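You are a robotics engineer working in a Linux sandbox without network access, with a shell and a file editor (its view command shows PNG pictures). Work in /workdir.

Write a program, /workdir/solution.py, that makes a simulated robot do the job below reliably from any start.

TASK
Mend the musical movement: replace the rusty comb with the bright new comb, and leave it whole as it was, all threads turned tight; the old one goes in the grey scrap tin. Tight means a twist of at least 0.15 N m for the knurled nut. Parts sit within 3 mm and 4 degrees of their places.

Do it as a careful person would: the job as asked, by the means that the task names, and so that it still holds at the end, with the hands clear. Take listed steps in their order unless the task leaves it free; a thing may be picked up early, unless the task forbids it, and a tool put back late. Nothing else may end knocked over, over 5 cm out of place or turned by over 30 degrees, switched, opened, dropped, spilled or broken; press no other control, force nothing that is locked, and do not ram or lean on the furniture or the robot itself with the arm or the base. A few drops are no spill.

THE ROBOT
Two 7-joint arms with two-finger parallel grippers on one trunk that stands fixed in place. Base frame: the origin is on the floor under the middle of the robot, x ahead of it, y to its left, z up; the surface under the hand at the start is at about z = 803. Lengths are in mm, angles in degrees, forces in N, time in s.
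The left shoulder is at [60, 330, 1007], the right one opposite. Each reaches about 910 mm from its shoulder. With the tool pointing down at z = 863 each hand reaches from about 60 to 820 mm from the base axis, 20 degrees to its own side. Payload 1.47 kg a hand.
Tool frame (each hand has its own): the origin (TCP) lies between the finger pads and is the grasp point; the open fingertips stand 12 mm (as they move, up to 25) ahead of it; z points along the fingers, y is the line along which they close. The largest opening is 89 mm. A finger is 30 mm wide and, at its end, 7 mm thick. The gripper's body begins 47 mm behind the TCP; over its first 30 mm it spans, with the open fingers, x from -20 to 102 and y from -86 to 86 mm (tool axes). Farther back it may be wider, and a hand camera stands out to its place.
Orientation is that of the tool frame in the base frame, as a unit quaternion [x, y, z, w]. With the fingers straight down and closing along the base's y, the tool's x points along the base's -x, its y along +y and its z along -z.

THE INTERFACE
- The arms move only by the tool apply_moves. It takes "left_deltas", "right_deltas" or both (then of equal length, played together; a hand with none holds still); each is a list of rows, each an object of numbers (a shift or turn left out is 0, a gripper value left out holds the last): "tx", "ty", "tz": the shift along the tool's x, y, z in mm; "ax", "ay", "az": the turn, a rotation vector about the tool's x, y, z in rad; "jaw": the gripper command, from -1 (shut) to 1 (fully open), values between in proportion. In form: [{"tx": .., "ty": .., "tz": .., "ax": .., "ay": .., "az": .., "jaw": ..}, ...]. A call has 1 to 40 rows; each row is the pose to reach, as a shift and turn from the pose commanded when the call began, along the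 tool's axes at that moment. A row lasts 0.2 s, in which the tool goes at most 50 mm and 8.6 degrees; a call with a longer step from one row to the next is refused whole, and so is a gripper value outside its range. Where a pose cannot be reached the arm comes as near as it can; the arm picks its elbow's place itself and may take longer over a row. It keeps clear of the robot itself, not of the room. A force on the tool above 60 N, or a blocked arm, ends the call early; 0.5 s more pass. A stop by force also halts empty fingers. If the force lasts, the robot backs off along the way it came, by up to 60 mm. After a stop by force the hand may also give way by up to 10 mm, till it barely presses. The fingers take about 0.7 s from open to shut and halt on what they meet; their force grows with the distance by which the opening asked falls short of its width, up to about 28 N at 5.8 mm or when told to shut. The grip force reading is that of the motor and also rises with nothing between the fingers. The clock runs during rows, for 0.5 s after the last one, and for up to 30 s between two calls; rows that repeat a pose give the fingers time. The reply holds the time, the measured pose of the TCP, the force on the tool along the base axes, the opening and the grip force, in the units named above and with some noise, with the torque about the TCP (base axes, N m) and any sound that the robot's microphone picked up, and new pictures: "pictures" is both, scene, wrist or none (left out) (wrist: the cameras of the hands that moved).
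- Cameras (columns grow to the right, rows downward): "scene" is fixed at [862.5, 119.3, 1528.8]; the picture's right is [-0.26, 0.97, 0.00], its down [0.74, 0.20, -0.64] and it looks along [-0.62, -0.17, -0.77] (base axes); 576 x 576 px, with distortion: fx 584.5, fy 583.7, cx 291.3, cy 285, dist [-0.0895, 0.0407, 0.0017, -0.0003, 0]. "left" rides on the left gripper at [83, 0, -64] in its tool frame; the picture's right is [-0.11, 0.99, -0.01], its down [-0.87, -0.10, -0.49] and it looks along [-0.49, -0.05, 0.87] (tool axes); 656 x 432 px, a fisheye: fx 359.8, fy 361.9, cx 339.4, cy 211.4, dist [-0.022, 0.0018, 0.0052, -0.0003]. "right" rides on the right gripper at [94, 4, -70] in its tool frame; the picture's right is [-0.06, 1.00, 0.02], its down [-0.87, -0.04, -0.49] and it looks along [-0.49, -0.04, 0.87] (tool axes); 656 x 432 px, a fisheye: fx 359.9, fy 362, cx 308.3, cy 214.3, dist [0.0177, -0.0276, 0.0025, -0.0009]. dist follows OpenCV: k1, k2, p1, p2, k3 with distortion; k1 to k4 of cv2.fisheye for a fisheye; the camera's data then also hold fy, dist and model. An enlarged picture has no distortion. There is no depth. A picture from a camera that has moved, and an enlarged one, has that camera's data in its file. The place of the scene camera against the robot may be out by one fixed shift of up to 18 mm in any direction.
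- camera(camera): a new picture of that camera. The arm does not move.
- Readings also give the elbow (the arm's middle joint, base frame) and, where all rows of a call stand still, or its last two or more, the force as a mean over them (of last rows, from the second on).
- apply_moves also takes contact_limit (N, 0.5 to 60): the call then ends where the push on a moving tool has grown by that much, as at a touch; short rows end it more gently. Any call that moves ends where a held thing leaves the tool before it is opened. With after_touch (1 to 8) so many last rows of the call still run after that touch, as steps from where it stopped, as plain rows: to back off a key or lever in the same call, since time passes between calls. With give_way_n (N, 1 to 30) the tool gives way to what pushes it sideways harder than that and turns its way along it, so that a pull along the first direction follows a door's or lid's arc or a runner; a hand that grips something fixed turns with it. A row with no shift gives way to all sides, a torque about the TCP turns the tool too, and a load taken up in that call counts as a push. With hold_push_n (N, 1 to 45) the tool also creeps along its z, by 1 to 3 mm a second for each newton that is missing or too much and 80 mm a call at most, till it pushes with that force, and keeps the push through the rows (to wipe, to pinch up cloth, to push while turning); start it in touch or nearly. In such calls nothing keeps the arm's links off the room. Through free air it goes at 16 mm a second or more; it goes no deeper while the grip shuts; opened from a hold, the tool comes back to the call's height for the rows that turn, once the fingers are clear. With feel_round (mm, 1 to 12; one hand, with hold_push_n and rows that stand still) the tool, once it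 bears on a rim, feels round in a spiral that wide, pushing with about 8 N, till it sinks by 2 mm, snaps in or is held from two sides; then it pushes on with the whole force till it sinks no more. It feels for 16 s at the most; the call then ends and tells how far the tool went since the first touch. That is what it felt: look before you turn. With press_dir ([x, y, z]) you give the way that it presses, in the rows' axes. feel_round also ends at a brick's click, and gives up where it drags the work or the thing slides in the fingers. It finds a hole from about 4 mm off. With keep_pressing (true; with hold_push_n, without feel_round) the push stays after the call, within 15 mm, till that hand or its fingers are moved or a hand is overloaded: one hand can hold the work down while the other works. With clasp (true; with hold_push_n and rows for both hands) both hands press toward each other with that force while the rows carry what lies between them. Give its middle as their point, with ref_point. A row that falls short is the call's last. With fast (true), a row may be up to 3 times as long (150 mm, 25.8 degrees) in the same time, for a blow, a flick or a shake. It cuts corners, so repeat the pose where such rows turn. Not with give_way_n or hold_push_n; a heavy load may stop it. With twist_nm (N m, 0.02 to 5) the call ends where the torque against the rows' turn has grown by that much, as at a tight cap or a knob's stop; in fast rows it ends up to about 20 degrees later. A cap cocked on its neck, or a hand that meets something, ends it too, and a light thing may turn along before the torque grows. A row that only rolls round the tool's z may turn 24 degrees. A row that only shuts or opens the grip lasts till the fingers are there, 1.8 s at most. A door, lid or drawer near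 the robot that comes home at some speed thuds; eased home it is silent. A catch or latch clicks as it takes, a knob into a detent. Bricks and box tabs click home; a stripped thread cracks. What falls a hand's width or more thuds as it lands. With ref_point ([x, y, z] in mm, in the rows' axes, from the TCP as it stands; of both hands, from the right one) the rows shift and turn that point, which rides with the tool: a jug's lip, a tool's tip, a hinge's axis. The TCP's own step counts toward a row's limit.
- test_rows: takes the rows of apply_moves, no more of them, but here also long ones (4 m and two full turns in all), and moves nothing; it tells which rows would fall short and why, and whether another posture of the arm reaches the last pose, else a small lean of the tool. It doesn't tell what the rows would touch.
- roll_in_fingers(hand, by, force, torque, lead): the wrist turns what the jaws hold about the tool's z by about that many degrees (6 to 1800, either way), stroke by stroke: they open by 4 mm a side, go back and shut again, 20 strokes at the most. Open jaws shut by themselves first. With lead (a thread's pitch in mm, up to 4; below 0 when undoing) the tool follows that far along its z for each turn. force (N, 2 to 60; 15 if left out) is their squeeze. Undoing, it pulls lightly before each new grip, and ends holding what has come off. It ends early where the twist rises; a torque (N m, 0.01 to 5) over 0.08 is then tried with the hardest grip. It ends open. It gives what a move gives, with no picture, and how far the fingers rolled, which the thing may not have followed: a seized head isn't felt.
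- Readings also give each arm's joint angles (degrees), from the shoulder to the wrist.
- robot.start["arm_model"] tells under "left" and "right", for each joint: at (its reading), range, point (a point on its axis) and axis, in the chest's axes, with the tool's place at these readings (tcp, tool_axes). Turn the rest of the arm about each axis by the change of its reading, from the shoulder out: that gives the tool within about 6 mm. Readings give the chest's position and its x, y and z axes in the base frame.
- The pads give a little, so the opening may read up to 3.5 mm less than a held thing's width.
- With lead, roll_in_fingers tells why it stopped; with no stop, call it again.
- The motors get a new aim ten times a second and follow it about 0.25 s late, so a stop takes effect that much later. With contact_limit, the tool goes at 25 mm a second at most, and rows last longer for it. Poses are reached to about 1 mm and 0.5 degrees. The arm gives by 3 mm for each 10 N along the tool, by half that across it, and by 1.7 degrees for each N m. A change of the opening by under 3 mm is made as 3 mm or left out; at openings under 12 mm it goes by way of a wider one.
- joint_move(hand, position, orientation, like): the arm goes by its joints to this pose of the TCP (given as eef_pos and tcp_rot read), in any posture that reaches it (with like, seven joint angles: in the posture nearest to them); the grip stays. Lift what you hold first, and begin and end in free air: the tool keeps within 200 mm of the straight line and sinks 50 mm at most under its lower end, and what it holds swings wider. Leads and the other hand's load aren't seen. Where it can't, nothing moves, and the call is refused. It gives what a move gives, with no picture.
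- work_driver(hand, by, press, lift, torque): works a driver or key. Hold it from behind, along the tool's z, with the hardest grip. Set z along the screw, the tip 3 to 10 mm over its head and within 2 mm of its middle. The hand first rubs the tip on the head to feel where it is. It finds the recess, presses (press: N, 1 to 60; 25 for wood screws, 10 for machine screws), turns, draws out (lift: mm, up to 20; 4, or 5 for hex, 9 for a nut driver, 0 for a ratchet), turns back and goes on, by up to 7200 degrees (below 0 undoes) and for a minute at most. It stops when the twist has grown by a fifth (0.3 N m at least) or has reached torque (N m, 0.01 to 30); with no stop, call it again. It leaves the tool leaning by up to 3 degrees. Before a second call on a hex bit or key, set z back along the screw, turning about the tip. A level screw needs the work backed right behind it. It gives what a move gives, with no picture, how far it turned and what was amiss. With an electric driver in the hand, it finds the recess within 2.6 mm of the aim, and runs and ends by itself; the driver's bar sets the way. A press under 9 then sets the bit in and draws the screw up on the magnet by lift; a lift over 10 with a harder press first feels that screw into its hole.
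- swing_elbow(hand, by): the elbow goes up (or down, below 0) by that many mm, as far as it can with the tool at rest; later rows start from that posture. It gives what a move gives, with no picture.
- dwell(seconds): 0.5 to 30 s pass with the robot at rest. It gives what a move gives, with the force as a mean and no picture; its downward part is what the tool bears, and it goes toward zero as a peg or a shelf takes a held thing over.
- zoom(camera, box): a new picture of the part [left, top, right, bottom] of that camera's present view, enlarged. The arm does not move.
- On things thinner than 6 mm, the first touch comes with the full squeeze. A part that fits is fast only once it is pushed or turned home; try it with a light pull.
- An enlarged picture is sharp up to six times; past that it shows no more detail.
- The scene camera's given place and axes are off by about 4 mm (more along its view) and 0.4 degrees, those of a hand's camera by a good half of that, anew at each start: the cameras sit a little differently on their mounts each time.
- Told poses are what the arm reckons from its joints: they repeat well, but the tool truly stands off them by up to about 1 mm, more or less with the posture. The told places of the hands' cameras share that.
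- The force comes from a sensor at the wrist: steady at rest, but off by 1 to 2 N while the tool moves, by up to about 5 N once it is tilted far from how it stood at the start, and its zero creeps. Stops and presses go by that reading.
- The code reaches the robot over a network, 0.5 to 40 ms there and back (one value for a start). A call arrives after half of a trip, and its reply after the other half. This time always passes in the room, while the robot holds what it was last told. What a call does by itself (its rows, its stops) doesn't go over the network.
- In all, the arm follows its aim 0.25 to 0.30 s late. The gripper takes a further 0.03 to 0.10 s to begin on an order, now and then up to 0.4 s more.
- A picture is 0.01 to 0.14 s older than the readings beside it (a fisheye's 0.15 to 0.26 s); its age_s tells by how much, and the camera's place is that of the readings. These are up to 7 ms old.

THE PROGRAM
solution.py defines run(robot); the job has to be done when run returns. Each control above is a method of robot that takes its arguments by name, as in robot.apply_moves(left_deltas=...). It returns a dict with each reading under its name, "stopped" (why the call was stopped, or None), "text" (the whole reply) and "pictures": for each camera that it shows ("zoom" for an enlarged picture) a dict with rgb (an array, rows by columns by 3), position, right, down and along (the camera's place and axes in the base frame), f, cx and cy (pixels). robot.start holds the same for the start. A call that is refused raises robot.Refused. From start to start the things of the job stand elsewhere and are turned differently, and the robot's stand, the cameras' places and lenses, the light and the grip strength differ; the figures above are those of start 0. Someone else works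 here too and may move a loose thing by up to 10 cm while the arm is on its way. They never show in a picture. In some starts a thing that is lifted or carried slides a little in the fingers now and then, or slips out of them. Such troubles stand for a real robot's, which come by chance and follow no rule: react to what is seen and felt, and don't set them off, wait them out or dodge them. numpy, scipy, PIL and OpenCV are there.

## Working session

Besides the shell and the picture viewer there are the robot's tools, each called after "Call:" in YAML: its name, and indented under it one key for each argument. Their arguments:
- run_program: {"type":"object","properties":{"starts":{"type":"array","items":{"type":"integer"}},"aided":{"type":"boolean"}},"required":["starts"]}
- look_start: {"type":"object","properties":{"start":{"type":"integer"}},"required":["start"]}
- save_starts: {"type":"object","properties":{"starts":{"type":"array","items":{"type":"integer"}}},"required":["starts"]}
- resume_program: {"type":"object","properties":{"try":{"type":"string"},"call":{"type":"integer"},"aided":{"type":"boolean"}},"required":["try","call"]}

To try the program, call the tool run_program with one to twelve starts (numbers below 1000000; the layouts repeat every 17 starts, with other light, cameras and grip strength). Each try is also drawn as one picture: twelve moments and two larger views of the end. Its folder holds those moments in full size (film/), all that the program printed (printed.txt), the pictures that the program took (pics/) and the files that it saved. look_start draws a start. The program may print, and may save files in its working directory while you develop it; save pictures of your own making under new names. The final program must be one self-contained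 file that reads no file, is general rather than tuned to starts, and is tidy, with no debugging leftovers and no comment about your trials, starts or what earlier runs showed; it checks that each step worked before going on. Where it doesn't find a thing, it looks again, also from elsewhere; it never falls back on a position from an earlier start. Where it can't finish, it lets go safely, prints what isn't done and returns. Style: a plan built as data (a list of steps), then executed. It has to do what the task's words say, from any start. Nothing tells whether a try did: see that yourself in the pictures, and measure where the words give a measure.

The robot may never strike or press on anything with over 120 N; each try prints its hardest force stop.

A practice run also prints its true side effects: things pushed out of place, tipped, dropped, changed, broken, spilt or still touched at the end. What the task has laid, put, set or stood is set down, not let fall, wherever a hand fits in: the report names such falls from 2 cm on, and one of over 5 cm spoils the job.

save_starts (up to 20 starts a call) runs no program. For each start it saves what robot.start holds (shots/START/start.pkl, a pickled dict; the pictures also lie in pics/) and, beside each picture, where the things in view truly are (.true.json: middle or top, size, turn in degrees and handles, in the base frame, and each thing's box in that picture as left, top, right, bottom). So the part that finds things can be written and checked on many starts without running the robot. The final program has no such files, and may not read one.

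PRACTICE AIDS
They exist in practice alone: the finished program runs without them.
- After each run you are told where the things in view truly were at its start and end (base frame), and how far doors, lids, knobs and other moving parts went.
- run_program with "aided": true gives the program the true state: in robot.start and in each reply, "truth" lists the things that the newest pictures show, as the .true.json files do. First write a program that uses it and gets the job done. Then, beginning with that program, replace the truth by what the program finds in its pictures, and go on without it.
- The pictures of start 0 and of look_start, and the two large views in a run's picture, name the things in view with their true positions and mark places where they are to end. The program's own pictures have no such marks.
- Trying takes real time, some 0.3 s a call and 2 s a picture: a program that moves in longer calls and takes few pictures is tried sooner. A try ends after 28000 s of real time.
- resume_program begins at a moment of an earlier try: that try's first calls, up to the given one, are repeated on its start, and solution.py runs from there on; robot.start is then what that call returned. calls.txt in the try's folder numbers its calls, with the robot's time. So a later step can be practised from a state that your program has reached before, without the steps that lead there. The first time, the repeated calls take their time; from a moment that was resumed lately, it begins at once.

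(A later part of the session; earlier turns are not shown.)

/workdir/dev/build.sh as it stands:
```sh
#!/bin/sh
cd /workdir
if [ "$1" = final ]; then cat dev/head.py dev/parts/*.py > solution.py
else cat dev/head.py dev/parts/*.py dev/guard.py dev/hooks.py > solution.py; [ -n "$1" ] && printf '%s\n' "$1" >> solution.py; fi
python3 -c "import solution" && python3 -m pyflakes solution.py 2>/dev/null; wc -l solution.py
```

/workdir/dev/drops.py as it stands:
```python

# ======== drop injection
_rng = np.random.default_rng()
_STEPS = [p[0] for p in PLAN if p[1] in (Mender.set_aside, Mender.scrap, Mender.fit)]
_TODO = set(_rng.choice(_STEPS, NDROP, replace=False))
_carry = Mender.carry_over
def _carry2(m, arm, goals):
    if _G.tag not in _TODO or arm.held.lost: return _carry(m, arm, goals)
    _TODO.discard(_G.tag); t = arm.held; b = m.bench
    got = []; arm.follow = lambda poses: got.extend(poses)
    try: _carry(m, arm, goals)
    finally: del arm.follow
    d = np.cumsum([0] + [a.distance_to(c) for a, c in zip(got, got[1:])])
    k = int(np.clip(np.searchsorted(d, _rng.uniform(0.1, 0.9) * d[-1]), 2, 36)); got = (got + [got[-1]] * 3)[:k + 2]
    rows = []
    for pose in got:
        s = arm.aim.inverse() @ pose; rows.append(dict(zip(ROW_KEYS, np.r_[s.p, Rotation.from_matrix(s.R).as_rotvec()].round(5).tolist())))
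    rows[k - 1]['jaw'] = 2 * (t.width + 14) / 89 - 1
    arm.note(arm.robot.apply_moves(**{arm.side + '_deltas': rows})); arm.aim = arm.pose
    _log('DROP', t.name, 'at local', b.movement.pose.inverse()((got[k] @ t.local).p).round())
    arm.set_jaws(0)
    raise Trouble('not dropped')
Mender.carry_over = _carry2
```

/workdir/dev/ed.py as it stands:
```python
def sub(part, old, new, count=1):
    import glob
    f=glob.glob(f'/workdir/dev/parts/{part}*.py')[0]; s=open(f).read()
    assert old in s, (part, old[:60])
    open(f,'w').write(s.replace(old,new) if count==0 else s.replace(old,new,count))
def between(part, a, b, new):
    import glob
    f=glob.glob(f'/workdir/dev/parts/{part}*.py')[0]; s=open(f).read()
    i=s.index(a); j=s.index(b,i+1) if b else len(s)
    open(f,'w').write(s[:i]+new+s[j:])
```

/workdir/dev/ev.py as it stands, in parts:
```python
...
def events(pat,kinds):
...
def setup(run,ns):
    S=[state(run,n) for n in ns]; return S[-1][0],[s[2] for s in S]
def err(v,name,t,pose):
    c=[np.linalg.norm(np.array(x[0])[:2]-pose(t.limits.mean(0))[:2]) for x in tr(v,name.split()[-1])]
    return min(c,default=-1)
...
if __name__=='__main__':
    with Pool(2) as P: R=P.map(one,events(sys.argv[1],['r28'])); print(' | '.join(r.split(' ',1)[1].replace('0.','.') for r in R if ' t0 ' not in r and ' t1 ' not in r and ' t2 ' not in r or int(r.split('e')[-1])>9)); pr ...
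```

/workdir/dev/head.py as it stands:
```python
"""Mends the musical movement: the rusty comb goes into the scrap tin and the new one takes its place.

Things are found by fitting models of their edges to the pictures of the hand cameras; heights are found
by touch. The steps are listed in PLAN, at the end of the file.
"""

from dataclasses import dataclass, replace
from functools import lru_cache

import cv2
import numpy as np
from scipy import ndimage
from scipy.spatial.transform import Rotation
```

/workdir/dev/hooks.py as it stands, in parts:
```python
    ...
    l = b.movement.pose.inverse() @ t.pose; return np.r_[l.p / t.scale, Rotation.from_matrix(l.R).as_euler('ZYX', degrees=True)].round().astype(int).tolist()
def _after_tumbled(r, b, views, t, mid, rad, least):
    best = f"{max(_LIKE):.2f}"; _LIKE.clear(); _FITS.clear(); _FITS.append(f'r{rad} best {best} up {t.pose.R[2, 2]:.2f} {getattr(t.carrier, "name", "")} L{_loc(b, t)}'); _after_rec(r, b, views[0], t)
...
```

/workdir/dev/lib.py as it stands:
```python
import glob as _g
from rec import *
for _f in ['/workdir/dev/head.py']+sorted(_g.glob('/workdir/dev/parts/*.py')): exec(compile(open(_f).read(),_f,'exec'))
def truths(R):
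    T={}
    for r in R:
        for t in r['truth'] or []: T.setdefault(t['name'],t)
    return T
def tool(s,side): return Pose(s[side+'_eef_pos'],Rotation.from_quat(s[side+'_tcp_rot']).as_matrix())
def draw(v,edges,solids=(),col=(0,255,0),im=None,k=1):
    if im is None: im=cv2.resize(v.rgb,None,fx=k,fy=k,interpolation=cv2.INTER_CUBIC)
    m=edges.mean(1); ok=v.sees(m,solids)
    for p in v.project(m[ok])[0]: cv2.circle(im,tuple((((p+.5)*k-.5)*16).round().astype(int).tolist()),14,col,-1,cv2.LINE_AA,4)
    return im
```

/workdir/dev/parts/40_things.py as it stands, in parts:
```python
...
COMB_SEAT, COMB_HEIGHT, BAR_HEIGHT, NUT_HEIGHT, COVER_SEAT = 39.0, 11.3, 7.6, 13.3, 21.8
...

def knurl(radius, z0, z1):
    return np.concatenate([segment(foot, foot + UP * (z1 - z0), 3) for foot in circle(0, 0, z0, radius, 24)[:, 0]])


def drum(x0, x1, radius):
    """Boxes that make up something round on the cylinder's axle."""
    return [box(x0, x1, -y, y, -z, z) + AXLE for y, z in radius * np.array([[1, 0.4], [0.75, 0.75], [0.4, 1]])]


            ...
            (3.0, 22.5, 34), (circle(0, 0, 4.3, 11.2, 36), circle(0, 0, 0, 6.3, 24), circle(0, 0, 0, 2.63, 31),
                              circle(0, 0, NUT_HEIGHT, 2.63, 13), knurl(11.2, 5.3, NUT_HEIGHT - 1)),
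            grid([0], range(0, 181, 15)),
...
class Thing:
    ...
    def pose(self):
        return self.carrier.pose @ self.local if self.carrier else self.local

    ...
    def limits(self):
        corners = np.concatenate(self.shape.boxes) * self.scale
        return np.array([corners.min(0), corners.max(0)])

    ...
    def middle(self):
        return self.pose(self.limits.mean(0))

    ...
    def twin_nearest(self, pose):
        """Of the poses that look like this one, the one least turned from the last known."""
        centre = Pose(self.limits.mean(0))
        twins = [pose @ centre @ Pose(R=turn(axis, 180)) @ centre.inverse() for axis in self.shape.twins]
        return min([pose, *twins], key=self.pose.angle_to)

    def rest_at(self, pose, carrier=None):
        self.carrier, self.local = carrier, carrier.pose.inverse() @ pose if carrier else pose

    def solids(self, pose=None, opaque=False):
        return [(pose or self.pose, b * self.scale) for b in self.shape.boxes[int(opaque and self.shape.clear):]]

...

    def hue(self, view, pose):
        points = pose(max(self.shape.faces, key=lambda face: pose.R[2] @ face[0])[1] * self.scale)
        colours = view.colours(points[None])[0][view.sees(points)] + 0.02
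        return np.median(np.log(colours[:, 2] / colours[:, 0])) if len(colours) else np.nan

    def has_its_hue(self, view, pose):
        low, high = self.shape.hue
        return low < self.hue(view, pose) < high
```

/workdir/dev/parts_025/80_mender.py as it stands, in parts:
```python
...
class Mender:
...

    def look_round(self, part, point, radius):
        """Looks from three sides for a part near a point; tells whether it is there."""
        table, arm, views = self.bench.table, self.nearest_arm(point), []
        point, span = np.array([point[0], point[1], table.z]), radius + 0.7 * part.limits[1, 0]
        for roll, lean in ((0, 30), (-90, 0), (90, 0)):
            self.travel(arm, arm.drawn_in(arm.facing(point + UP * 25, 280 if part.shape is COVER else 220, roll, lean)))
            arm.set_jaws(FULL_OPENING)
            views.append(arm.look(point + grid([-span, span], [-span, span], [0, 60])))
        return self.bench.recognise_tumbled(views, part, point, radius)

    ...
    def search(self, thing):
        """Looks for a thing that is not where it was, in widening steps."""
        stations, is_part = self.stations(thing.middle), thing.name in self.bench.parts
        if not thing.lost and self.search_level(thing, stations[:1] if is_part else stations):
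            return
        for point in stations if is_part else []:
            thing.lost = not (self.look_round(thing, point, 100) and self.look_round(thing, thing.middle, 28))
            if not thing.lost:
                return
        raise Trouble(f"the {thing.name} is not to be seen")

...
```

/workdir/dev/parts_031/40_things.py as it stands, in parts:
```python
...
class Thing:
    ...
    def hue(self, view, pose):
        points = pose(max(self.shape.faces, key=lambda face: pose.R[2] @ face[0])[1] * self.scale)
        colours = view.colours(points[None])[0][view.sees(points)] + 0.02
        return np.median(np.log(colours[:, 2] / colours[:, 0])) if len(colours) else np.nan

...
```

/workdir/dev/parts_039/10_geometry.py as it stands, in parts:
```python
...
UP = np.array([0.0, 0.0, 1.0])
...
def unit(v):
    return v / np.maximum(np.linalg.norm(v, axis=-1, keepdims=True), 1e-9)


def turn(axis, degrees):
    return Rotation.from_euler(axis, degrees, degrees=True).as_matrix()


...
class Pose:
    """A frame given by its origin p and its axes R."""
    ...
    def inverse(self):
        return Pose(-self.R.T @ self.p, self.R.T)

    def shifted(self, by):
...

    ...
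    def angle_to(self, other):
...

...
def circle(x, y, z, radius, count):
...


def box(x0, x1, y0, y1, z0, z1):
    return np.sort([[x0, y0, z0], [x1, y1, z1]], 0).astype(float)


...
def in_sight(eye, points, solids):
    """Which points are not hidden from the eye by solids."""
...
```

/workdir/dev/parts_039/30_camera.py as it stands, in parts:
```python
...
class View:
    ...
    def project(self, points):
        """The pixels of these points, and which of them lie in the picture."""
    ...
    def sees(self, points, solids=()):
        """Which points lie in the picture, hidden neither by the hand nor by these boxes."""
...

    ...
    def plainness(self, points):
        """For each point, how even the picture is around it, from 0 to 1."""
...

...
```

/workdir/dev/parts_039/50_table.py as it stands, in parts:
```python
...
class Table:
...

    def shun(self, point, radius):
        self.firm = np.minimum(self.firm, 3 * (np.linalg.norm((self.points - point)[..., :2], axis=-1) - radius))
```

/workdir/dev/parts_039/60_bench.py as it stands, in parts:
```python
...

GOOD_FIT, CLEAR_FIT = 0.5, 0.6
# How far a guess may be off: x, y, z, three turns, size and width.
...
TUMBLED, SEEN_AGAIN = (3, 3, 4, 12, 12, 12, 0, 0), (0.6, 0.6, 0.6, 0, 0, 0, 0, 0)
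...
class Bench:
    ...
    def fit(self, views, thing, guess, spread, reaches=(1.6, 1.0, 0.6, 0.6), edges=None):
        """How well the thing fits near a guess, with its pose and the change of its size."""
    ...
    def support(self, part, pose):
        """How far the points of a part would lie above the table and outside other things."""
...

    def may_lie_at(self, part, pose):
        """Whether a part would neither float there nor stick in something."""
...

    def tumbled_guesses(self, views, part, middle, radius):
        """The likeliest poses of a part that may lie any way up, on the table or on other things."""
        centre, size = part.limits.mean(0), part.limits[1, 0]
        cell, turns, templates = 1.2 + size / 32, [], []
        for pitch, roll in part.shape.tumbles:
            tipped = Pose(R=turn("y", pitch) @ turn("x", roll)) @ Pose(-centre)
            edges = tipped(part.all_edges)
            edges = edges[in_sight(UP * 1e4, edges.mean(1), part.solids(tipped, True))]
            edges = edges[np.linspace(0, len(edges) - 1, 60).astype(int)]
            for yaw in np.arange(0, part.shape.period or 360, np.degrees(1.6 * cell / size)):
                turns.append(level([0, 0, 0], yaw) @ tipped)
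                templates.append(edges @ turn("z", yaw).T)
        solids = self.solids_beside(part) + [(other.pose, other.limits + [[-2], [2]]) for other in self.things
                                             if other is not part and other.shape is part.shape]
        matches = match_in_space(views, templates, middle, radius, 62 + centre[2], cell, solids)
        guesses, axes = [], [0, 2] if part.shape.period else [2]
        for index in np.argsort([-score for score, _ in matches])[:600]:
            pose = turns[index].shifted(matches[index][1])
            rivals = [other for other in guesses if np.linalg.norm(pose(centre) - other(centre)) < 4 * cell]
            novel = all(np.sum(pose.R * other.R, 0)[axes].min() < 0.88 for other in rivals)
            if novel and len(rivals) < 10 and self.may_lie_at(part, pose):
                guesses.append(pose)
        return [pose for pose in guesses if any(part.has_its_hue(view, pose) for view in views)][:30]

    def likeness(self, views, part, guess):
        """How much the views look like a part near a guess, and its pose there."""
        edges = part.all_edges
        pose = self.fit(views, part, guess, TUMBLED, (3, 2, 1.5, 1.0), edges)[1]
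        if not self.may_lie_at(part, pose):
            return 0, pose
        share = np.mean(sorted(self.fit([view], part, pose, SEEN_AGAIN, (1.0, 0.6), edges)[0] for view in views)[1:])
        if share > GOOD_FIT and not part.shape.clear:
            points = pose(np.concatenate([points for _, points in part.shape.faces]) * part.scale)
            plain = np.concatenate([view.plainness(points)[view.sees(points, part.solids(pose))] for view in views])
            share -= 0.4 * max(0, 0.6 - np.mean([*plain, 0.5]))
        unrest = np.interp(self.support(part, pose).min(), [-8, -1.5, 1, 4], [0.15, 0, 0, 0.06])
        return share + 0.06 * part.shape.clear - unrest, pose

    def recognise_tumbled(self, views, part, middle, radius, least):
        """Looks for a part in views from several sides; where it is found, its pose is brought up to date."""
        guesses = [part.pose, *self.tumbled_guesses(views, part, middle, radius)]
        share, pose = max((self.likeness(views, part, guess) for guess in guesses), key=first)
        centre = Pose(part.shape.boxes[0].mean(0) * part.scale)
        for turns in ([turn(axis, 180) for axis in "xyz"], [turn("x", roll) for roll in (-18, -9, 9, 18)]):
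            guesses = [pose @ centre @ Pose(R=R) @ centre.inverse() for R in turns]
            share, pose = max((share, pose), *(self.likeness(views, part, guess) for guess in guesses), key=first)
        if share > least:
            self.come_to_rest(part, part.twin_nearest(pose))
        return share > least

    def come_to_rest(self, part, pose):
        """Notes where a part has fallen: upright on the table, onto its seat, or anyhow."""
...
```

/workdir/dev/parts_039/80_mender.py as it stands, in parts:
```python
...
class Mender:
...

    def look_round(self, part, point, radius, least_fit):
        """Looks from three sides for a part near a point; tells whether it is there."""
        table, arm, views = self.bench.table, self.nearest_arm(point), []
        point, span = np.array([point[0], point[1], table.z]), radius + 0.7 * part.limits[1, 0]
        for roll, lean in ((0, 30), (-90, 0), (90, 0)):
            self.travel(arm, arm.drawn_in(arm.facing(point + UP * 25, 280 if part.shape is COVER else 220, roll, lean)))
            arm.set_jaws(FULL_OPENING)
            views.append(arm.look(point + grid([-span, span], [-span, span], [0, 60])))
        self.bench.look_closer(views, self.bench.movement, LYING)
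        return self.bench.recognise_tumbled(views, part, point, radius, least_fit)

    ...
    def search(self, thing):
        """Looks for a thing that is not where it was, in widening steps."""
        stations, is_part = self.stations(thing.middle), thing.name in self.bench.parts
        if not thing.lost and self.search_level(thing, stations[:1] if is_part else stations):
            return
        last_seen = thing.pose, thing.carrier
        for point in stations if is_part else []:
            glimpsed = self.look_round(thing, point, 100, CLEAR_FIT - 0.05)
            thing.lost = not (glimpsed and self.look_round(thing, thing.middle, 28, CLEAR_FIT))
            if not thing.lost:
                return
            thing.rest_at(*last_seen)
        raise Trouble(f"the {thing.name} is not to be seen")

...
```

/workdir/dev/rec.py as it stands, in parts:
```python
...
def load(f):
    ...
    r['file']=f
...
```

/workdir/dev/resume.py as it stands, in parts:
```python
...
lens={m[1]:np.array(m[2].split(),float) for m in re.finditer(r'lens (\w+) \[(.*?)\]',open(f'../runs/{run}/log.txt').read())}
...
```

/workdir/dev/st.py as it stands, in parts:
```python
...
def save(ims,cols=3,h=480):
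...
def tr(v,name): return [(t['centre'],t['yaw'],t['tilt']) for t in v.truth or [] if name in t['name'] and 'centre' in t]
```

View /workdir/dev/v.png

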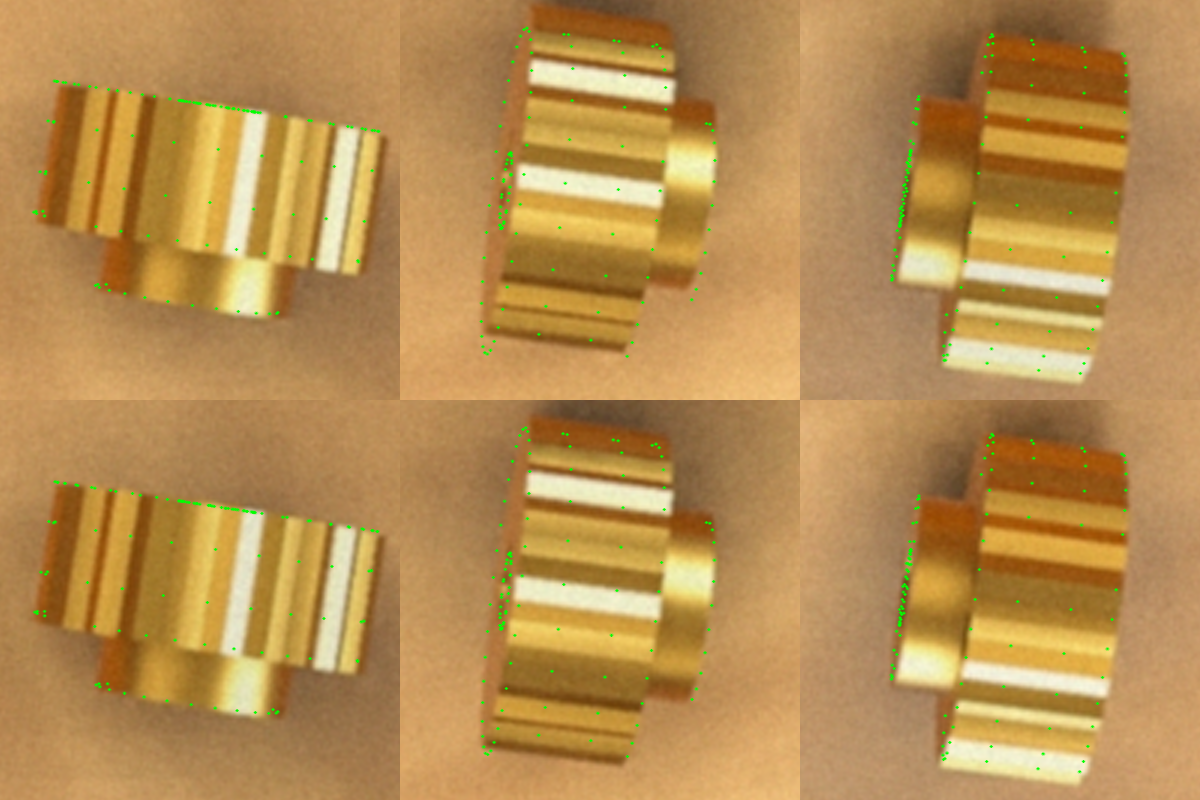

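```bash
cd /workdir/dev; cat > e.py <<'E'
from ed import *
sub('60_bench','''            points = pose(np.concatenate([points for _, points in part.shape.faces]) * part.scale)
            plain = np.concatenate([view.plainness(points)[view.sees(points, part.solids(pose))] for view in views])
            share -= 0.4 * max(0, 0.6 - np.mean([*plain, 0.5]))
''','''            plain = [value for view in views for value in part.plainness(view, pose)]
            share -= 0.4 * max(0, 0.6 - np.mean([*plain, 0.5]))
''')
sub('40_things','''    def has_its_hue(''','''    def plainness(self, view, pose):
        """How even the picture is at the points of those faces that are turned to the camera."""
        faces = [pose(points * self.scale) for normal, points in self.shape.faces
                 if unit(pose.inverse()(view.pose.p)) @ normal > 0.25]
        return [value for points in faces for value in view.plainness(points)[view.sees(points, self.solids(pose))]]

    def has_its_hue(''')
E
python3 e.py; python3 ev.py nut; cp parts/40_things.py /tmp/with_knurl.py; python3 - <<'E'
from ed import *
between('40_things','def knurl(','def drum(','')
sub('40_things',', knurl(11.2, 5.3, NUT_HEIGHT - 1)','')
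E
grep -n "def drum" parts/40_things.py; python3 ev.py nut
```

```text
.80>.69 t179 e-1 | .75>.69 t179 e-1 | .77>.31 t65 e210 | .76>.41 t98 e260 | .79>.56 t91 e0 | .75>.71 t3 e0 | .73>.68 t179 e-1 | .66>.67 t178 e0 | .66>.66 t177 e0 | .61>.63 t90 e1 | .70>.72 t89 e1 | .87>.85 t39 e1 | .65>.66 t180 e1 | .68>.67 t179 e1 | .66>.66 t90 e0 | .72>.68 t178 e0 | .72>.66 t178 e1 | .31>.14 t116 e282 | .65>.62 t178 e1 | .70>.70 t90 e0 | .49>.65 t90 e0 | .51>.65 t90 e0 | .65>.67 t90 e1 | .65>.68 t90 e1 | .67>.60 t176 e0 | .69>.63 t178 e0 | .71>.68 t179 e1 | .50>.36 t1 e89 | .44>.64 t88 e1 | .50>.38 t6 e88 | .47>.68 t88 e1 | .49>.37 t1 e89 | .49>.66 t88 e1 | .50>.36 t1 e131 | .49>.65 t87 e1 | .83>.75 t3 e1
upright ['0.68', '0.72', '0.74', '0.77', '0.77', '0.77', '0.78', '0.78', '0.78', '0.78', '0.78', '0.78', '0.79', '0.79', '0.79', '0.79', '0.79', '0.80', '0.80', '0.80', '0.81', '0.81', '0.81', '0.81', '0.82', '0.84', '0.85']
47:def drum(x0, x1, radius):
.80>.74 t179 e-1 | .75>.73 t180 e-1 | .77>.37 t66 e210 | .76>.47 t97 e260 | .79>.57 t91 e0 | .75>.78 t3 e0 | .81>.80 t3 e0 | .73>.72 t179 e-1 | .66>.70 t178 e0 | .66>.70 t178 e0 | .61>.67 t90 e1 | .70>.74 t89 e1 | .87>.88 t39 e1 | .65>.69 t179 e1 | .68>.72 t180 e1 | .66>.70 t90 e0 | .72>.71 t179 e0 | .72>.70 t179 e0 | .31>.19 t114 e282 | .65>.65 t179 e1 | .70>.73 t90 e0 | .49>.62 t90 e0 | .51>.65 t90 e0 | .65>.67 t90 e1 | .65>.68 t90 e1 | .67>.67 t178 e0 | .69>.67 t179 e1 | .71>.71 t180 e1 | .50>.41 t1 e89 | .44>.54 t88 e1 | .50>.39 t8 e88 | .47>.62 t88 e1 | .49>.44 t2 e89 | .49>.60 t88 e2 | .50>.42 t0 e131 | .49>.59 t87 e2
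upright ['0.73', '0.79', '0.82', '0.82', '0.83', '0.83', '0.84', '0.84', '0.84', '0.84', '0.84', '0.85', '0.85', '0.85', '0.85', '0.85', '0.85', '0.86', '0.86', '0.86', '0.87', '0.87', '0.87', '0.87', '0.88', '0.92', '0.92']
```

```bash
cd /workdir/dev; cp /tmp/with_knurl.py parts/40_things.py; python3 - <<'E'
from ed import *
between('40_things','def knurl(','def drum(','''def knurl(z, radius):
    return circle(0, 0, z, radius, 24)[:, :1] + np.outer([-0.25, 0.25], UP)


''')
sub('40_things','knurl(11.2, 5.3, NUT_HEIGHT - 1)','knurl(8.8, 11.2)')
E
python3 ev.py nut; sed -i "s/if ' t0 ' not in r and/if 'nut' not in sys.argv[1] or ' t0 ' not in r and/" ev.py; for k in comb bar cover; do echo == $k; python3 ev.py $k | head -1; done
```

```text
.80>.71 t179 e-1 | .75>.71 t179 e-1 | .77>.38 t65 e209 | .76>.42 t98 e260 | .79>.56 t91 e0 | .75>.73 t3 e0 | .73>.71 t179 e-1 | .66>.68 t178 e0 | .66>.68 t178 e0 | .61>.66 t90 e1 | .70>.73 t89 e1 | .87>.87 t39 e1 | .65>.67 t180 e1 | .68>.69 t179 e1 | .66>.68 t90 e0 | .72>.69 t179 e0 | .72>.68 t178 e0 | .31>.16 t114 e282 | .65>.63 t179 e1 | .70>.71 t90 e0 | .49>.66 t90 e0 | .51>.65 t90 e0 | .65>.67 t90 e1 | .65>.68 t90 e1 | .67>.62 t177 e0 | .69>.65 t178 e1 | .71>.69 t179 e1 | .50>.41 t1 e89 | .44>.63 t88 e1 | .50>.38 t7 e88 | .47>.67 t88 e1 | .49>.41 t1 e89 | .49>.60 t88 e1 | .50>.40 t1 e131 | .49>.64 t87 e1
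upright ['0.70', '0.75', '0.77', '0.77', '0.79', '0.79', '0.80', '0.80', '0.80', '0.80', '0.80', '0.81', '0.81', '0.81', '0.81', '0.81', '0.81', '0.81', '0.82', '0.82', '0.82', '0.83', '0.83', '0.84', '0.84', '0.85', '0.86', '0.90']
== comb
.90>.85 t1 e0 | .43>.57 t84 e1 | .70>.18 t117 e125 | .68>.18 t107 e1 | .90>.83 t163 e1 | .92>.85 t179 e0 | .58>.16 t113 e167 | .70>.26 t56 e172 | .65>.23 t89 e27 | .72>.19 t107 e189 | .42>.36 t93 e201 | .87>.19 t141 e165 | .72>.11 t104 e121 | .51>.63 t90 e1 | .63>.48 t110 e1 | .50>.50 t92 e0 | .71>.64 t90 e1 | .61>.20 t108 e64 | .62>.38 t90 e5 | .61>.65 t90 e0 | .52>.47 t89 e0 | .88>.80 t176 e1 | .80>.81 t158 e1 | .89>.81 t179 e1 | .71>.73 t1 e1 | .78>.81 t1 e0 | .78>.78 t0 e1 | .78>.79 t20 e1 | .80>.80 t0 e0 | .76>.81 t160 e1 | .78>.80 t20 e1 | .78>.78 t2 e1 | .89>.87 t123 e0 | .82>.82 t178 e1 | .64>.64 t90 e1 | .81>.80 t2 e0 | .75>.76 t1 e1 | .73>.73 t0 e0 | .42>.41 t63 e82 | .77>.77 t1 e1 | .74>.73 t17 e0 | .77>.80 t1 e0 | .74>.69 t123 e1 | .73>.74 t59 e1 | .75>.72 t123 e1 | .75>.68 t123 e1 | .81>.81 t179 e0 | .83>.83 t179 e1 | .77>.77 t90 e1 | .84>.84 t1 e1
== bar
.90>.85 t2 e0 | .87>.85 t0 e1 | .91>.89 t1 e0 | .82>.82 t1 e1 | .87>.85 t1 e1 | .82>.79 t2 e1 | .83>.84 t1 e1 | .80>.74 t1 e0 | .76>.70 t1 e0 | .85>.85 t17 e0 | .88>.89 t0 e-1 | .83>.86 t0 e1 | .82>.84 t89 e0 | .77>.78 t90 e2 | .79>.80 t0 e1 | .73>.73 t1 e0 | .81>.81 t2 e1 | .80>.81 t2 e1 | .76>.70 t9 e1 | .86>.88 t1 e1 | .82>.85 t3 e1 | .77>.82 t2 e0 | .77>.76 t4 e1 | .79>.78 t3 e1 | .67>.67 t6 e0 | .77>.78 t1 e1
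== cover
.67>.65 t0 e1 | .65>.68 t21 e2 | .68>.70 t0 e1 | .62>.68 t1 e0 | .75>.72 t0 e1 | .63>.63 t3 e1 | .65>.65 t0 e1 | .64>.69 t11 e1 | .68>.68 t0 e0 | .63>.68 t17 e0 | .68>.68 t0 e0 | .69>.69 t36 e1 | .66>.66 t0 e1
```

```bash
cd /workdir/dev; cat > x.py <<'E'
from ev import *
m,vs=setup('039_start210',(307,310,313)); b=m.bench; t=b.parts['rusty comb']
c=t.limits.mean(0); res=[]
for yaw in (-170,-178,-186):
  for roll in (-50,-65,-80):
    for dz in (-4,3):
      for dx in ((0,0),(4,0),(-4,0),(0,4),(0,-4)):
        g=Pose([556+dx[0],91+dx[1],844+dz],turn('z',yaw)@turn('x',roll))@Pose(-c)
        s,p,_=b.fit(vs,t,g,TUMBLED,(5,3,2,1.5,1.0),t.all_edges); res.append((s,p))
s,p=max(res,key=first); print(s,p(c),Rotation.from_matrix(p.R).as_euler('ZYX',degrees=True),'like',b.likeness(vs,t,p)[0],'may',b.may_lie_at(t,p),b.support(t,p).min(),[t.hue(v,p) for v in vs])
print([b.fit([v],t,p,SEEN_AGAIN,(1,.6),t.all_edges)[0] for v in vs],[np.mean(t.plainness(v,p)) for v in vs])
mid=np.array([*t.middle[:2],b.table.z])
G=b.tumbled_guesses(vs,t,mid,100); print([(round(np.linalg.norm(g(c)-p(c))),round(g.angle_to(p))) for g in G])
ims=[]
for v in vs:
    im=draw(v,p(t.all_edges),t.solids(p,True),k=3); q=(v.project(p(c))[0]*3).astype(int); ims.append(im[q[1]-250:q[1]+250,q[0]-250:q[0]+250])
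save(ims,3,450); pickle.dump((p.p,p.R),open('/tmp/p.pkl','wb'))
E
time python3 x.py
```

```text
0.7827983612489711 [555.21  90.77 843.61] [-169.94   -0.24  -65.55] like 0.8047107673091752 may True 0.0577375575864334 [np.float32(-0.76748574), np.float32(-0.73330694), np.float32(-0.7598288)]
[np.float64(0.796302562929135), np.float64(0.813627582933111), np.float64(0.7704739978883628)] [np.float32(0.6708321), np.float32(0.6658461), np.float32(0.6303083)]
[(35, 27), (35, 169), (37, 177), (31, 156), (34, 13), (34, 169), (47, 16), (46, 170), (40, 176), (26, 172), (30, 27), (29, 168), (42, 175), (45, 174), (36, 168), (43, 172), (35, 169), (38, 44), (35, 157), (36, 159), (36, 169), (36, 160), (33, 179), (26, 43), (45, 166), (33, 175), (30, 180), (36, 153), (30, 155), (40, 16)]
real	0m18.345s
user	0m19.840s
sys	0m0.243s
```

View /workdir/dev/v.png

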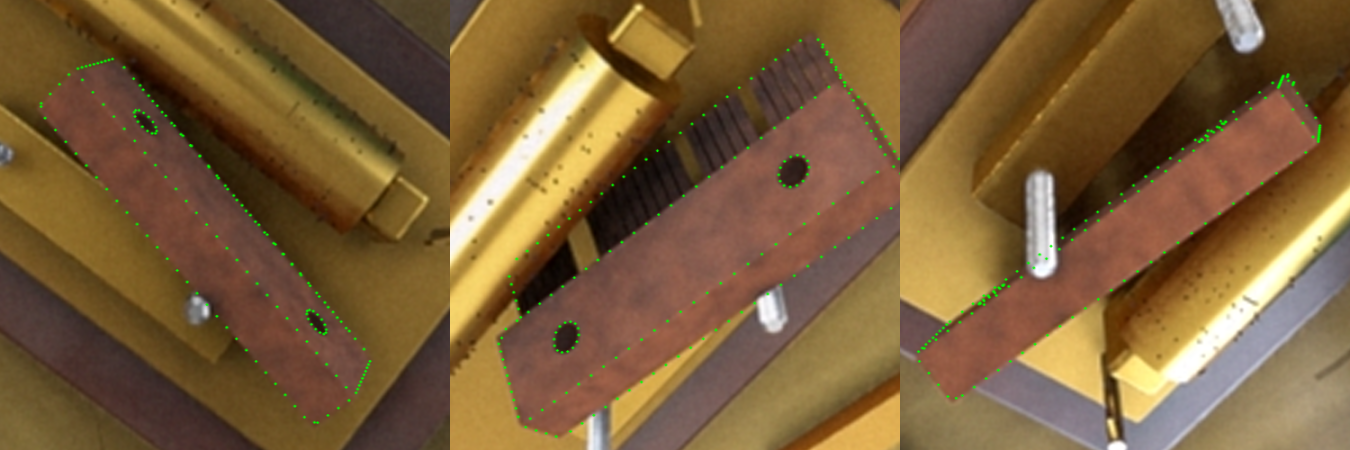

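```bash
cd /workdir/dev; cat > x.py <<'E'
from ev import *
import lib
m,vs=setup('039_start210',(307,310,313)); b=m.bench; t=b.parts['rusty comb']
c=t.limits.mean(0); p=Pose(*pickle.load(open('/tmp/p.pkl','rb')))
mid=np.array([*t.middle[:2],b.table.z])
orig=lib.match_in_space; keep={}
def spy(*a):
    r=orig(*a); keep['r']=r; keep['turns']=sys._getframe(1).f_locals['turns']; return r
lib.match_in_space=spy
G=b.tumbled_guesses(vs,t,mid,100)
S=np.array([s for s,_ in keep['r']]); o=np.argsort(-S); print(len(S),S[o[[0,10,100,600,2000]]])
k=0
for rank,i in enumerate(o):
    g=keep['turns'][i].shifted(keep['r'][i][1])
    if np.linalg.norm(g(c)-p(c))<9 and g.angle_to(p)<30:
        print(rank,S[i].round(3),np.linalg.norm(g(c)-p(c)).round(),round(g.angle_to(p)),b.may_lie_at(t,g),round(b.likeness(vs,t,g)[0],2)); k+=1
        if k>6: break
print([np.round(b.movement.pose.inverse()(g(c))) for g in G[:10]], b.movement.pose.inverse()(p(c)))
print([round(float(np.mean([v for w in vs for v in t.plainness(w,g)])),2) for g in G])
print([round(float(np.nanstd([t.hue(w,g) for w in vs])),2) for g in G])
E
time python3 x.py
```

```text
9514 [0.78 0.69 0.58 0.5  0.41]
666 0.491 7.0 12 True 0.36
778 0.479 3.0 8 True 0.8
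795 0.476 4.0 13 True 0.81
1151 0.454 2.0 16 True 0.38
1366 0.442 6.0 15 True 0.51
1509 0.435 9.0 16 True 0.23
1706 0.426 2.0 19 True 0.33
[array([ 0., 20., 38.]), array([ 0., 20., 38.]), array([ 1., 22., 57.]), array([ 5., 18., 57.]), array([ 4., 21., 54.]), array([ 4., 21., 54.]), array([-6., 30., 50.]), array([-7., 28., 54.]), array([ 7., 30., 54.]), array([13., 17., 50.])] [21.84 -6.8  47.41]
[0.28, 0.31, 0.27, 0.31, 0.26, 0.27, 0.36, 0.3, 0.42, 0.29, 0.27, 0.29, 0.27, 0.41, 0.48, 0.47, 0.24, 0.27, 0.35, 0.37, 0.32, 0.3, 0.32, 0.3, 0.32, 0.31, 0.38, 0.34, 0.37, 0.33]
[0.32, 0.31, 0.38, 0.21, 0.47, 0.47, 0.48, 0.47, 0.45, 0.51, 0.46, 0.46, 0.41, 0.35, 0.27, 0.44, 0.41, 0.46, 0.27, 0.26, 0.41, 0.45, 0.24, 0.48, 0.25, 0.32, 0.14, 0.5, 0.2, 0.48]
real	0m11.581s
user	0m13.052s
sys	0m0.244s
```

```bash
cd /workdir/dev; cat > e.py <<'E'
from ed import *
between('60_bench','''        guesses, axes = [], [0, 2] if part.shape.period else [2]
''','''    def likeness(''','''        scores = np.array([score for score, _ in matches])
        order = np.argsort(-scores)[:1500]
        poses = [turns[index].shifted(matches[index][1]) for index in order]
        tops = np.concatenate([thinned(part.top_face(pose), 16) for pose in poses])
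        plain = np.mean([view.plainness(tops).reshape(-1, 16) for view in views], (0, 2))
        plainest = [poses[index] for index in np.argsort(-scores[order] * np.minimum(plain, 0.6))]
        return self.sift(views, part, plainest, self.sift(views, part, poses, [], 24), 40)

    def sift(self, views, part, poses, guesses, count):
        """Fills the guesses up to a count with the first poses that are possible and unlike those before."""
        centre, axes = part.limits.mean(0), [0, 2] if part.shape.period else [2]
        near = 5 + part.limits[1, 0] / 8
        for pose in poses[:600]:
            rivals = [other for other in guesses if np.linalg.norm(pose(centre) - other(centre)) < near]
            novel = len(rivals) < 10 and all(np.sum(pose.R * other.R, 0)[axes].min() < 0.88 for other in rivals)
            if novel and self.may_lie_at(part, pose) and any(part.has_its_hue(view, pose) for view in views):
                guesses.append(pose)
                if len(guesses) == count:
                    break
        return guesses

''')
sub('60_bench','''            edges = edges[in_sight(UP * 1e4, edges.mean(1), part.solids(tipped, True))]
            edges = edges[np.linspace(0, len(edges) - 1, 60).astype(int)]
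''','''            edges = thinned(edges[in_sight(UP * 1e4, edges.mean(1), part.solids(tipped, True))], 60)
''')
sub('10_geometry','''def box(''','''def thinned(items, count):
    return items[np.linspace(0, len(items) - 1, count).astype(int)]


def box(''')
sub('40_things','''    def hue(self, view, pose):
        points = pose(max(self.shape.faces, key=lambda face: pose.R[2] @ face[0])[1] * self.scale)
''','''    def top_face(self, pose):
        return pose(max(self.shape.faces, key=lambda face: pose.R[2] @ face[0])[1] * self.scale)

    def hue(self, view, pose):
        points = self.top_face(pose)
''')
sub('80_mender','''point, 100, CLEAR_FIT - 0.05)''','''point, 100, GOOD_FIT)''')
sub('80_mender','''thing.middle, 28, CLEAR_FIT))''','''thing.middle, 28, CLEAR_FIT - 0.05))''')
E
python3 e.py; cat > ev2.py <<'E'
from ev import *
import time
def aimpoint(vs,z):
    v=vs[0]; d=v.pose.R[:,2]; return v.pose.p+d*(z-v.pose.p[2])/d[2]
def two(e):
    run,ns,name,old=e; m,vs=setup(run,ns); b=m.bench; t=b.parts[name]
    a=[x for x in m.arms if np.linalg.norm(x.pose.p-vs[2].pose.p)<160][0]
    mid=a.pose(a.lens.pose.p+turn('y',-30)@UP*(280 if name=='cover' else 220)); mid[2]=b.table.z
    t.rest_at(t.pose.shifted(UP*150)); best=[]; L=b.likeness
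    def spy(*a): r=L(*a); best.append(r[0]); return r
    b.likeness=spy
    others=[o.middle for o in b.things if o is not t and o.name.split()[-1]==name.split()[-1]]
    T=[np.array(x[0]) for v in vs for x in tr(v,name.split()[-1]) if all(np.linalg.norm((x[0]-o)[:2])>12 for o in others)]
    T=[x for x in T if np.abs((x-mid)[:2]).max()<105]
    t0=time.process_time(); b.recognise_tumbled(vs,t,mid,100,0)
    return (f'{run[:3]}_{run[-3:]}:{ns[-1]}',name,old,round(float(max(best)),2),round(float(np.linalg.norm((T[0]-t.middle)[:2]))) if T else None,round(time.process_time()-t0))
if __name__=='__main__':
    E=[e for e in events('',['r100']) if e[0][:3] in ('030','036','037','039','026') and e[2]!='cover']; print(len(E),flush=True)
    with Pool(2) as P: R=P.map(two,E,1)
    pickle.dump(R,open('ev2.pkl','wb'))
    print('right',sorted(r[3] for r in R if r[4] is not None and r[4]<=5))
    print('wrong',[r[:5] for r in R if r[4] is not None and r[4]>5])
    print('absent',sorted((r[3],r[1][-4:]) for r in R if r[4] is None)[-25:],sum(r[4] is None for r in R),'cpu',max(r[5] for r in R))
E
OMP_NUM_THREADS=1 OPENBLAS_NUM_THREADS=1 python3 ev2.py
```

```text
125
Still running in the background as job /tmp/bash_jobs.1000/b406d6b3eb28 (pid 13703).
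```

```bash
cat /tmp/bash_jobs.1000/b406d6b3eb28/stdout /tmp/bash_jobs.1000/b406d6b3eb28/stderr
```

```text
125
right [0.59, 0.59, 0.6, 0.61, 0.62, 0.65, 0.65, 0.67, 0.68, 0.68, 0.68, 0.69, 0.7, 0.71, 0.71, 0.71, 0.72, 0.72, 0.72, 0.72, 0.72, 0.75, 0.76, 0.76, 0.76, 0.76, 0.76, 0.76, 0.76, 0.77, 0.78, 0.78, 0.78, 0.78, 0.79, 0.79, 0.79, 0.79, 0.79, 0.8, 0.8, 0.8, 0.8, 0.81, 0.81, 0.81, 0.82, 0.82, 0.82, 0.82, 0.82, 0.82, 0.82, 0.82, 0.82, 0.82, 0.82, 0.82, 0.82, 0.82, 0.83, 0.83, 0.83, 0.83, 0.83, 0.83, 0.84, 0.84, 0.84, 0.84, 0.85, 0.85, 0.85, 0.86, 0.86, 0.86, 0.86, 0.86, 0.86, 0.86, 0.87, 0.87, 0.87, 0.88, 0.89, 0.89, 0.93]
wrong [('039_211:297', 'new comb', 0.0, 0.52, 185), ('039_211:340', 'new comb', 0.0, 0.5, 184)]
absent [(0.46, 'comb'), (0.46, 'comb'), (0.47, 'comb'), (0.48, ' bar'), (0.48, ' bar'), (0.48, ' bar'), (0.48, 'comb'), (0.49, ' bar'), (0.49, ' nut'), (0.49, ' nut'), (0.49, 'comb'), (0.49, 'comb'), (0.5, ' bar'), (0.5, 'comb'), (0.51, ' nut'), (0.51, 'comb'), (0.52, 'comb'), (0.53, ' nut'), (0.54, ' nut'), (0.56, ' nut'), (0.67, ' nut'), (0.69, ' nut'), (0.75, ' nut'), (0.8, 'comb'), (0.91, ' bar')] 36 cpu 16
```

```bash
cd /workdir/dev; cat > e.py <<'E'
from ed import *
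sub('80_mender','''            glimpsed = self.look_round(thing, point, 100, GOOD_FIT)
            thing.lost = not (glimpsed and self.look_round(thing, thing.middle, 28, CLEAR_FIT - 0.05))
''','''            thing.lost = not (self.look_round(thing, point, 100) and self.look_round(thing, thing.middle, 28))
''')
sub('80_mender','def look_round(self, part, point, radius, least_fit):','def look_round(self, part, point, radius):')
sub('80_mender','point, radius, least_fit)','point, radius)')
sub('60_bench','GOOD_FIT, CLEAR_FIT = 0.5, 0.6','GOOD_FIT, TUMBLED_FIT, CLEAR_FIT = 0.5, 0.56, 0.6')
sub('60_bench','middle, radius, least):','middle, radius):')
sub('60_bench','''        if share > least:
            self.come_to_rest(part, part.twin_nearest(pose))
        return share > least''','''        if share > TUMBLED_FIT:
            self.come_to_rest(part, part.twin_nearest(pose))
        return share > TUMBLED_FIT''')
E
python3 e.py; sed -i 's/def _after_tumbled(r, b, views, t, mid, rad, least)/def _after_tumbled(r, b, views, t, mid, rad)/' hooks.py; grep -n "look_round\|least" drops2.py drops.py guard.py hooks.py resume.py; cat drops2.py; cat > x.py <<'E'
from ev import *
def three(e):
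    run,ns,name,old=e; m,vs=setup(run,ns); b=m.bench; t=b.parts[name]
    e0=max(err(v,name,t,t.pose) for v in vs); s0=b.likeness(vs,t,t.pose)[0]
    if s0>0.6: return ''
    a=[x for x in m.arms if np.linalg.norm(x.pose.p-vs[2].pose.p)<160][0]
    mid=a.pose(a.lens.pose.p+turn('y',-30)@UP*220); mid[2]=b.table.z
    best=[]; L=b.likeness
    def spy(*a): r=L(*a); best.append(r); return r
    b.likeness=spy; b.recognise_tumbled(vs,t,mid,28); s,p=max(best,key=first)
    return f'{run[:3]}_{run[-3:]}:{ns[-1]} {name[-4:]} {s:.2f} e{max(err(v,name,t,p) for v in vs):.0f} | '
with Pool(2) as P: print(''.join(P.map(three,[e for e in events('',['r28']) if e[2]!='cover'],1)))
E
OMP_NUM_THREADS=1 OPENBLAS_NUM_THREADS=1 python3 x.py
```

```text
# ======== drop injection over the movement
_rng = np.random.default_rng()
_W = {'set the first nut aside': 1, 'set the second nut aside': 1, 'take off the clamp bar': 1.5, 'put the rusty comb in the tin': 2, 'fit the new comb': 3,
      'put the clamp bar back': 2, 'put the second nut on its stud': 1, 'put the first nut on its stud': 1}
_TODO = set(_rng.choice(list(_W), NDROP, replace=False, p=np.array(list(_W.values())) / sum(_W.values())))
_carry = Mender.carry_over
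def _carry2(m, arm, goals):
    if _G.tag not in _TODO or arm.held.lost: return _carry(m, arm, goals)
    t = arm.held; b = m.bench
    got = []; arm.follow = lambda poses: got.extend(poses)
    try: _carry(m, arm, goals)
    finally: del arm.follow
    fine = [(i, p) for i, (a, c) in enumerate(zip(got, got[1:])) for p in arm.line(a, c, 2)]
    seat = (b.movement.pose @ t.seat).p
    near = [(i, p) for i, p in fine if 2 < np.linalg.norm(((p @ t.local).p - seat)[:2]) < 35]
    if not near: return _carry(m, arm, goals)
    _TODO.discard(_G.tag)
    want = _rng.choice([3, 3, 6, 12, 20, 30])
    i, p = min(near, key=lambda ip: abs(np.linalg.norm(((ip[1] @ t.local).p - seat)[:2]) - want))
    arm.follow(got[:i + 1] + [p])
    _log('DROP', t.name, 'at local', b.movement.pose.inverse()(t.pose.p).round())
    arm.set_jaws(t.width + 12); arm.move(arm.aim.shifted(UP * 30)); arm.set_jaws(0)
    raise Trouble('not dropped')
Mender.carry_over = _carry2
_stations = Mender.stations
Mender.stations = lambda m, p: _stations(m, p)[:4]
class _Stop(BaseException): pass
_N = []
_tinit2 = Trouble.__init__
def _tinit3(self, *a):
    _tinit2(self, *a); _N.append(a[0])
    if sum('not to be seen' in x or 'cannot take' in x for x in _N) > 1: raise _Stop()
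Trouble.__init__ = _tinit3
_run2 = run
def run(robot):
    try: _run2(robot)
    except (_Stop, SystemError): print('STOPPED', _G.tag, _N[-1:])
025_129:286  nut 0.50 e221 | 025_129:317  nut 0.50 e255 | 025_160:299 comb 0.59 e0 | 025_160:332 comb 0.44 e130 | 025_160:357 comb 0.79 e0 | 025_160:535 comb 0.40 e171 | 025_160:569 comb 0.37 e183 | 025_160:649 comb 0.36 e15 | 025_161:370 comb 0.34 e182 | 025_161:430 comb 0.36 e201 | 025_161:573 comb 0.45 e197 | 025_161:676 comb 0.32 e78 | 025_163:410 comb 0.64 e1 | 025_163:446 comb 0.65 e0 | 025_163:501 comb 0.29 e30 | 025_163:556 comb 0.64 e1 | 025_163:622 comb 0.65 e0 | 026_186:126  nut 0.65 e0 | 038_208:796  nut 0.24 e263 | 039_210:374 comb 0.42 e82 | 039_216:625  nut 0.50 e114 | 039_216:661  nut 0.49 e113 | 039_216:704  nut 0.48 e105 | 039_216:743  nut 0.50 e144 | 
```

```bash
cd /workdir/dev; sh build.sh 'CALLS, SECS, NDROP = 1400, 3600, 3'; cat drops2.py >> ../solution.py; python3 -c "import ast;ast.parse(open('/workdir/solution.py').read())"
```

```text
2148 solution.py
```

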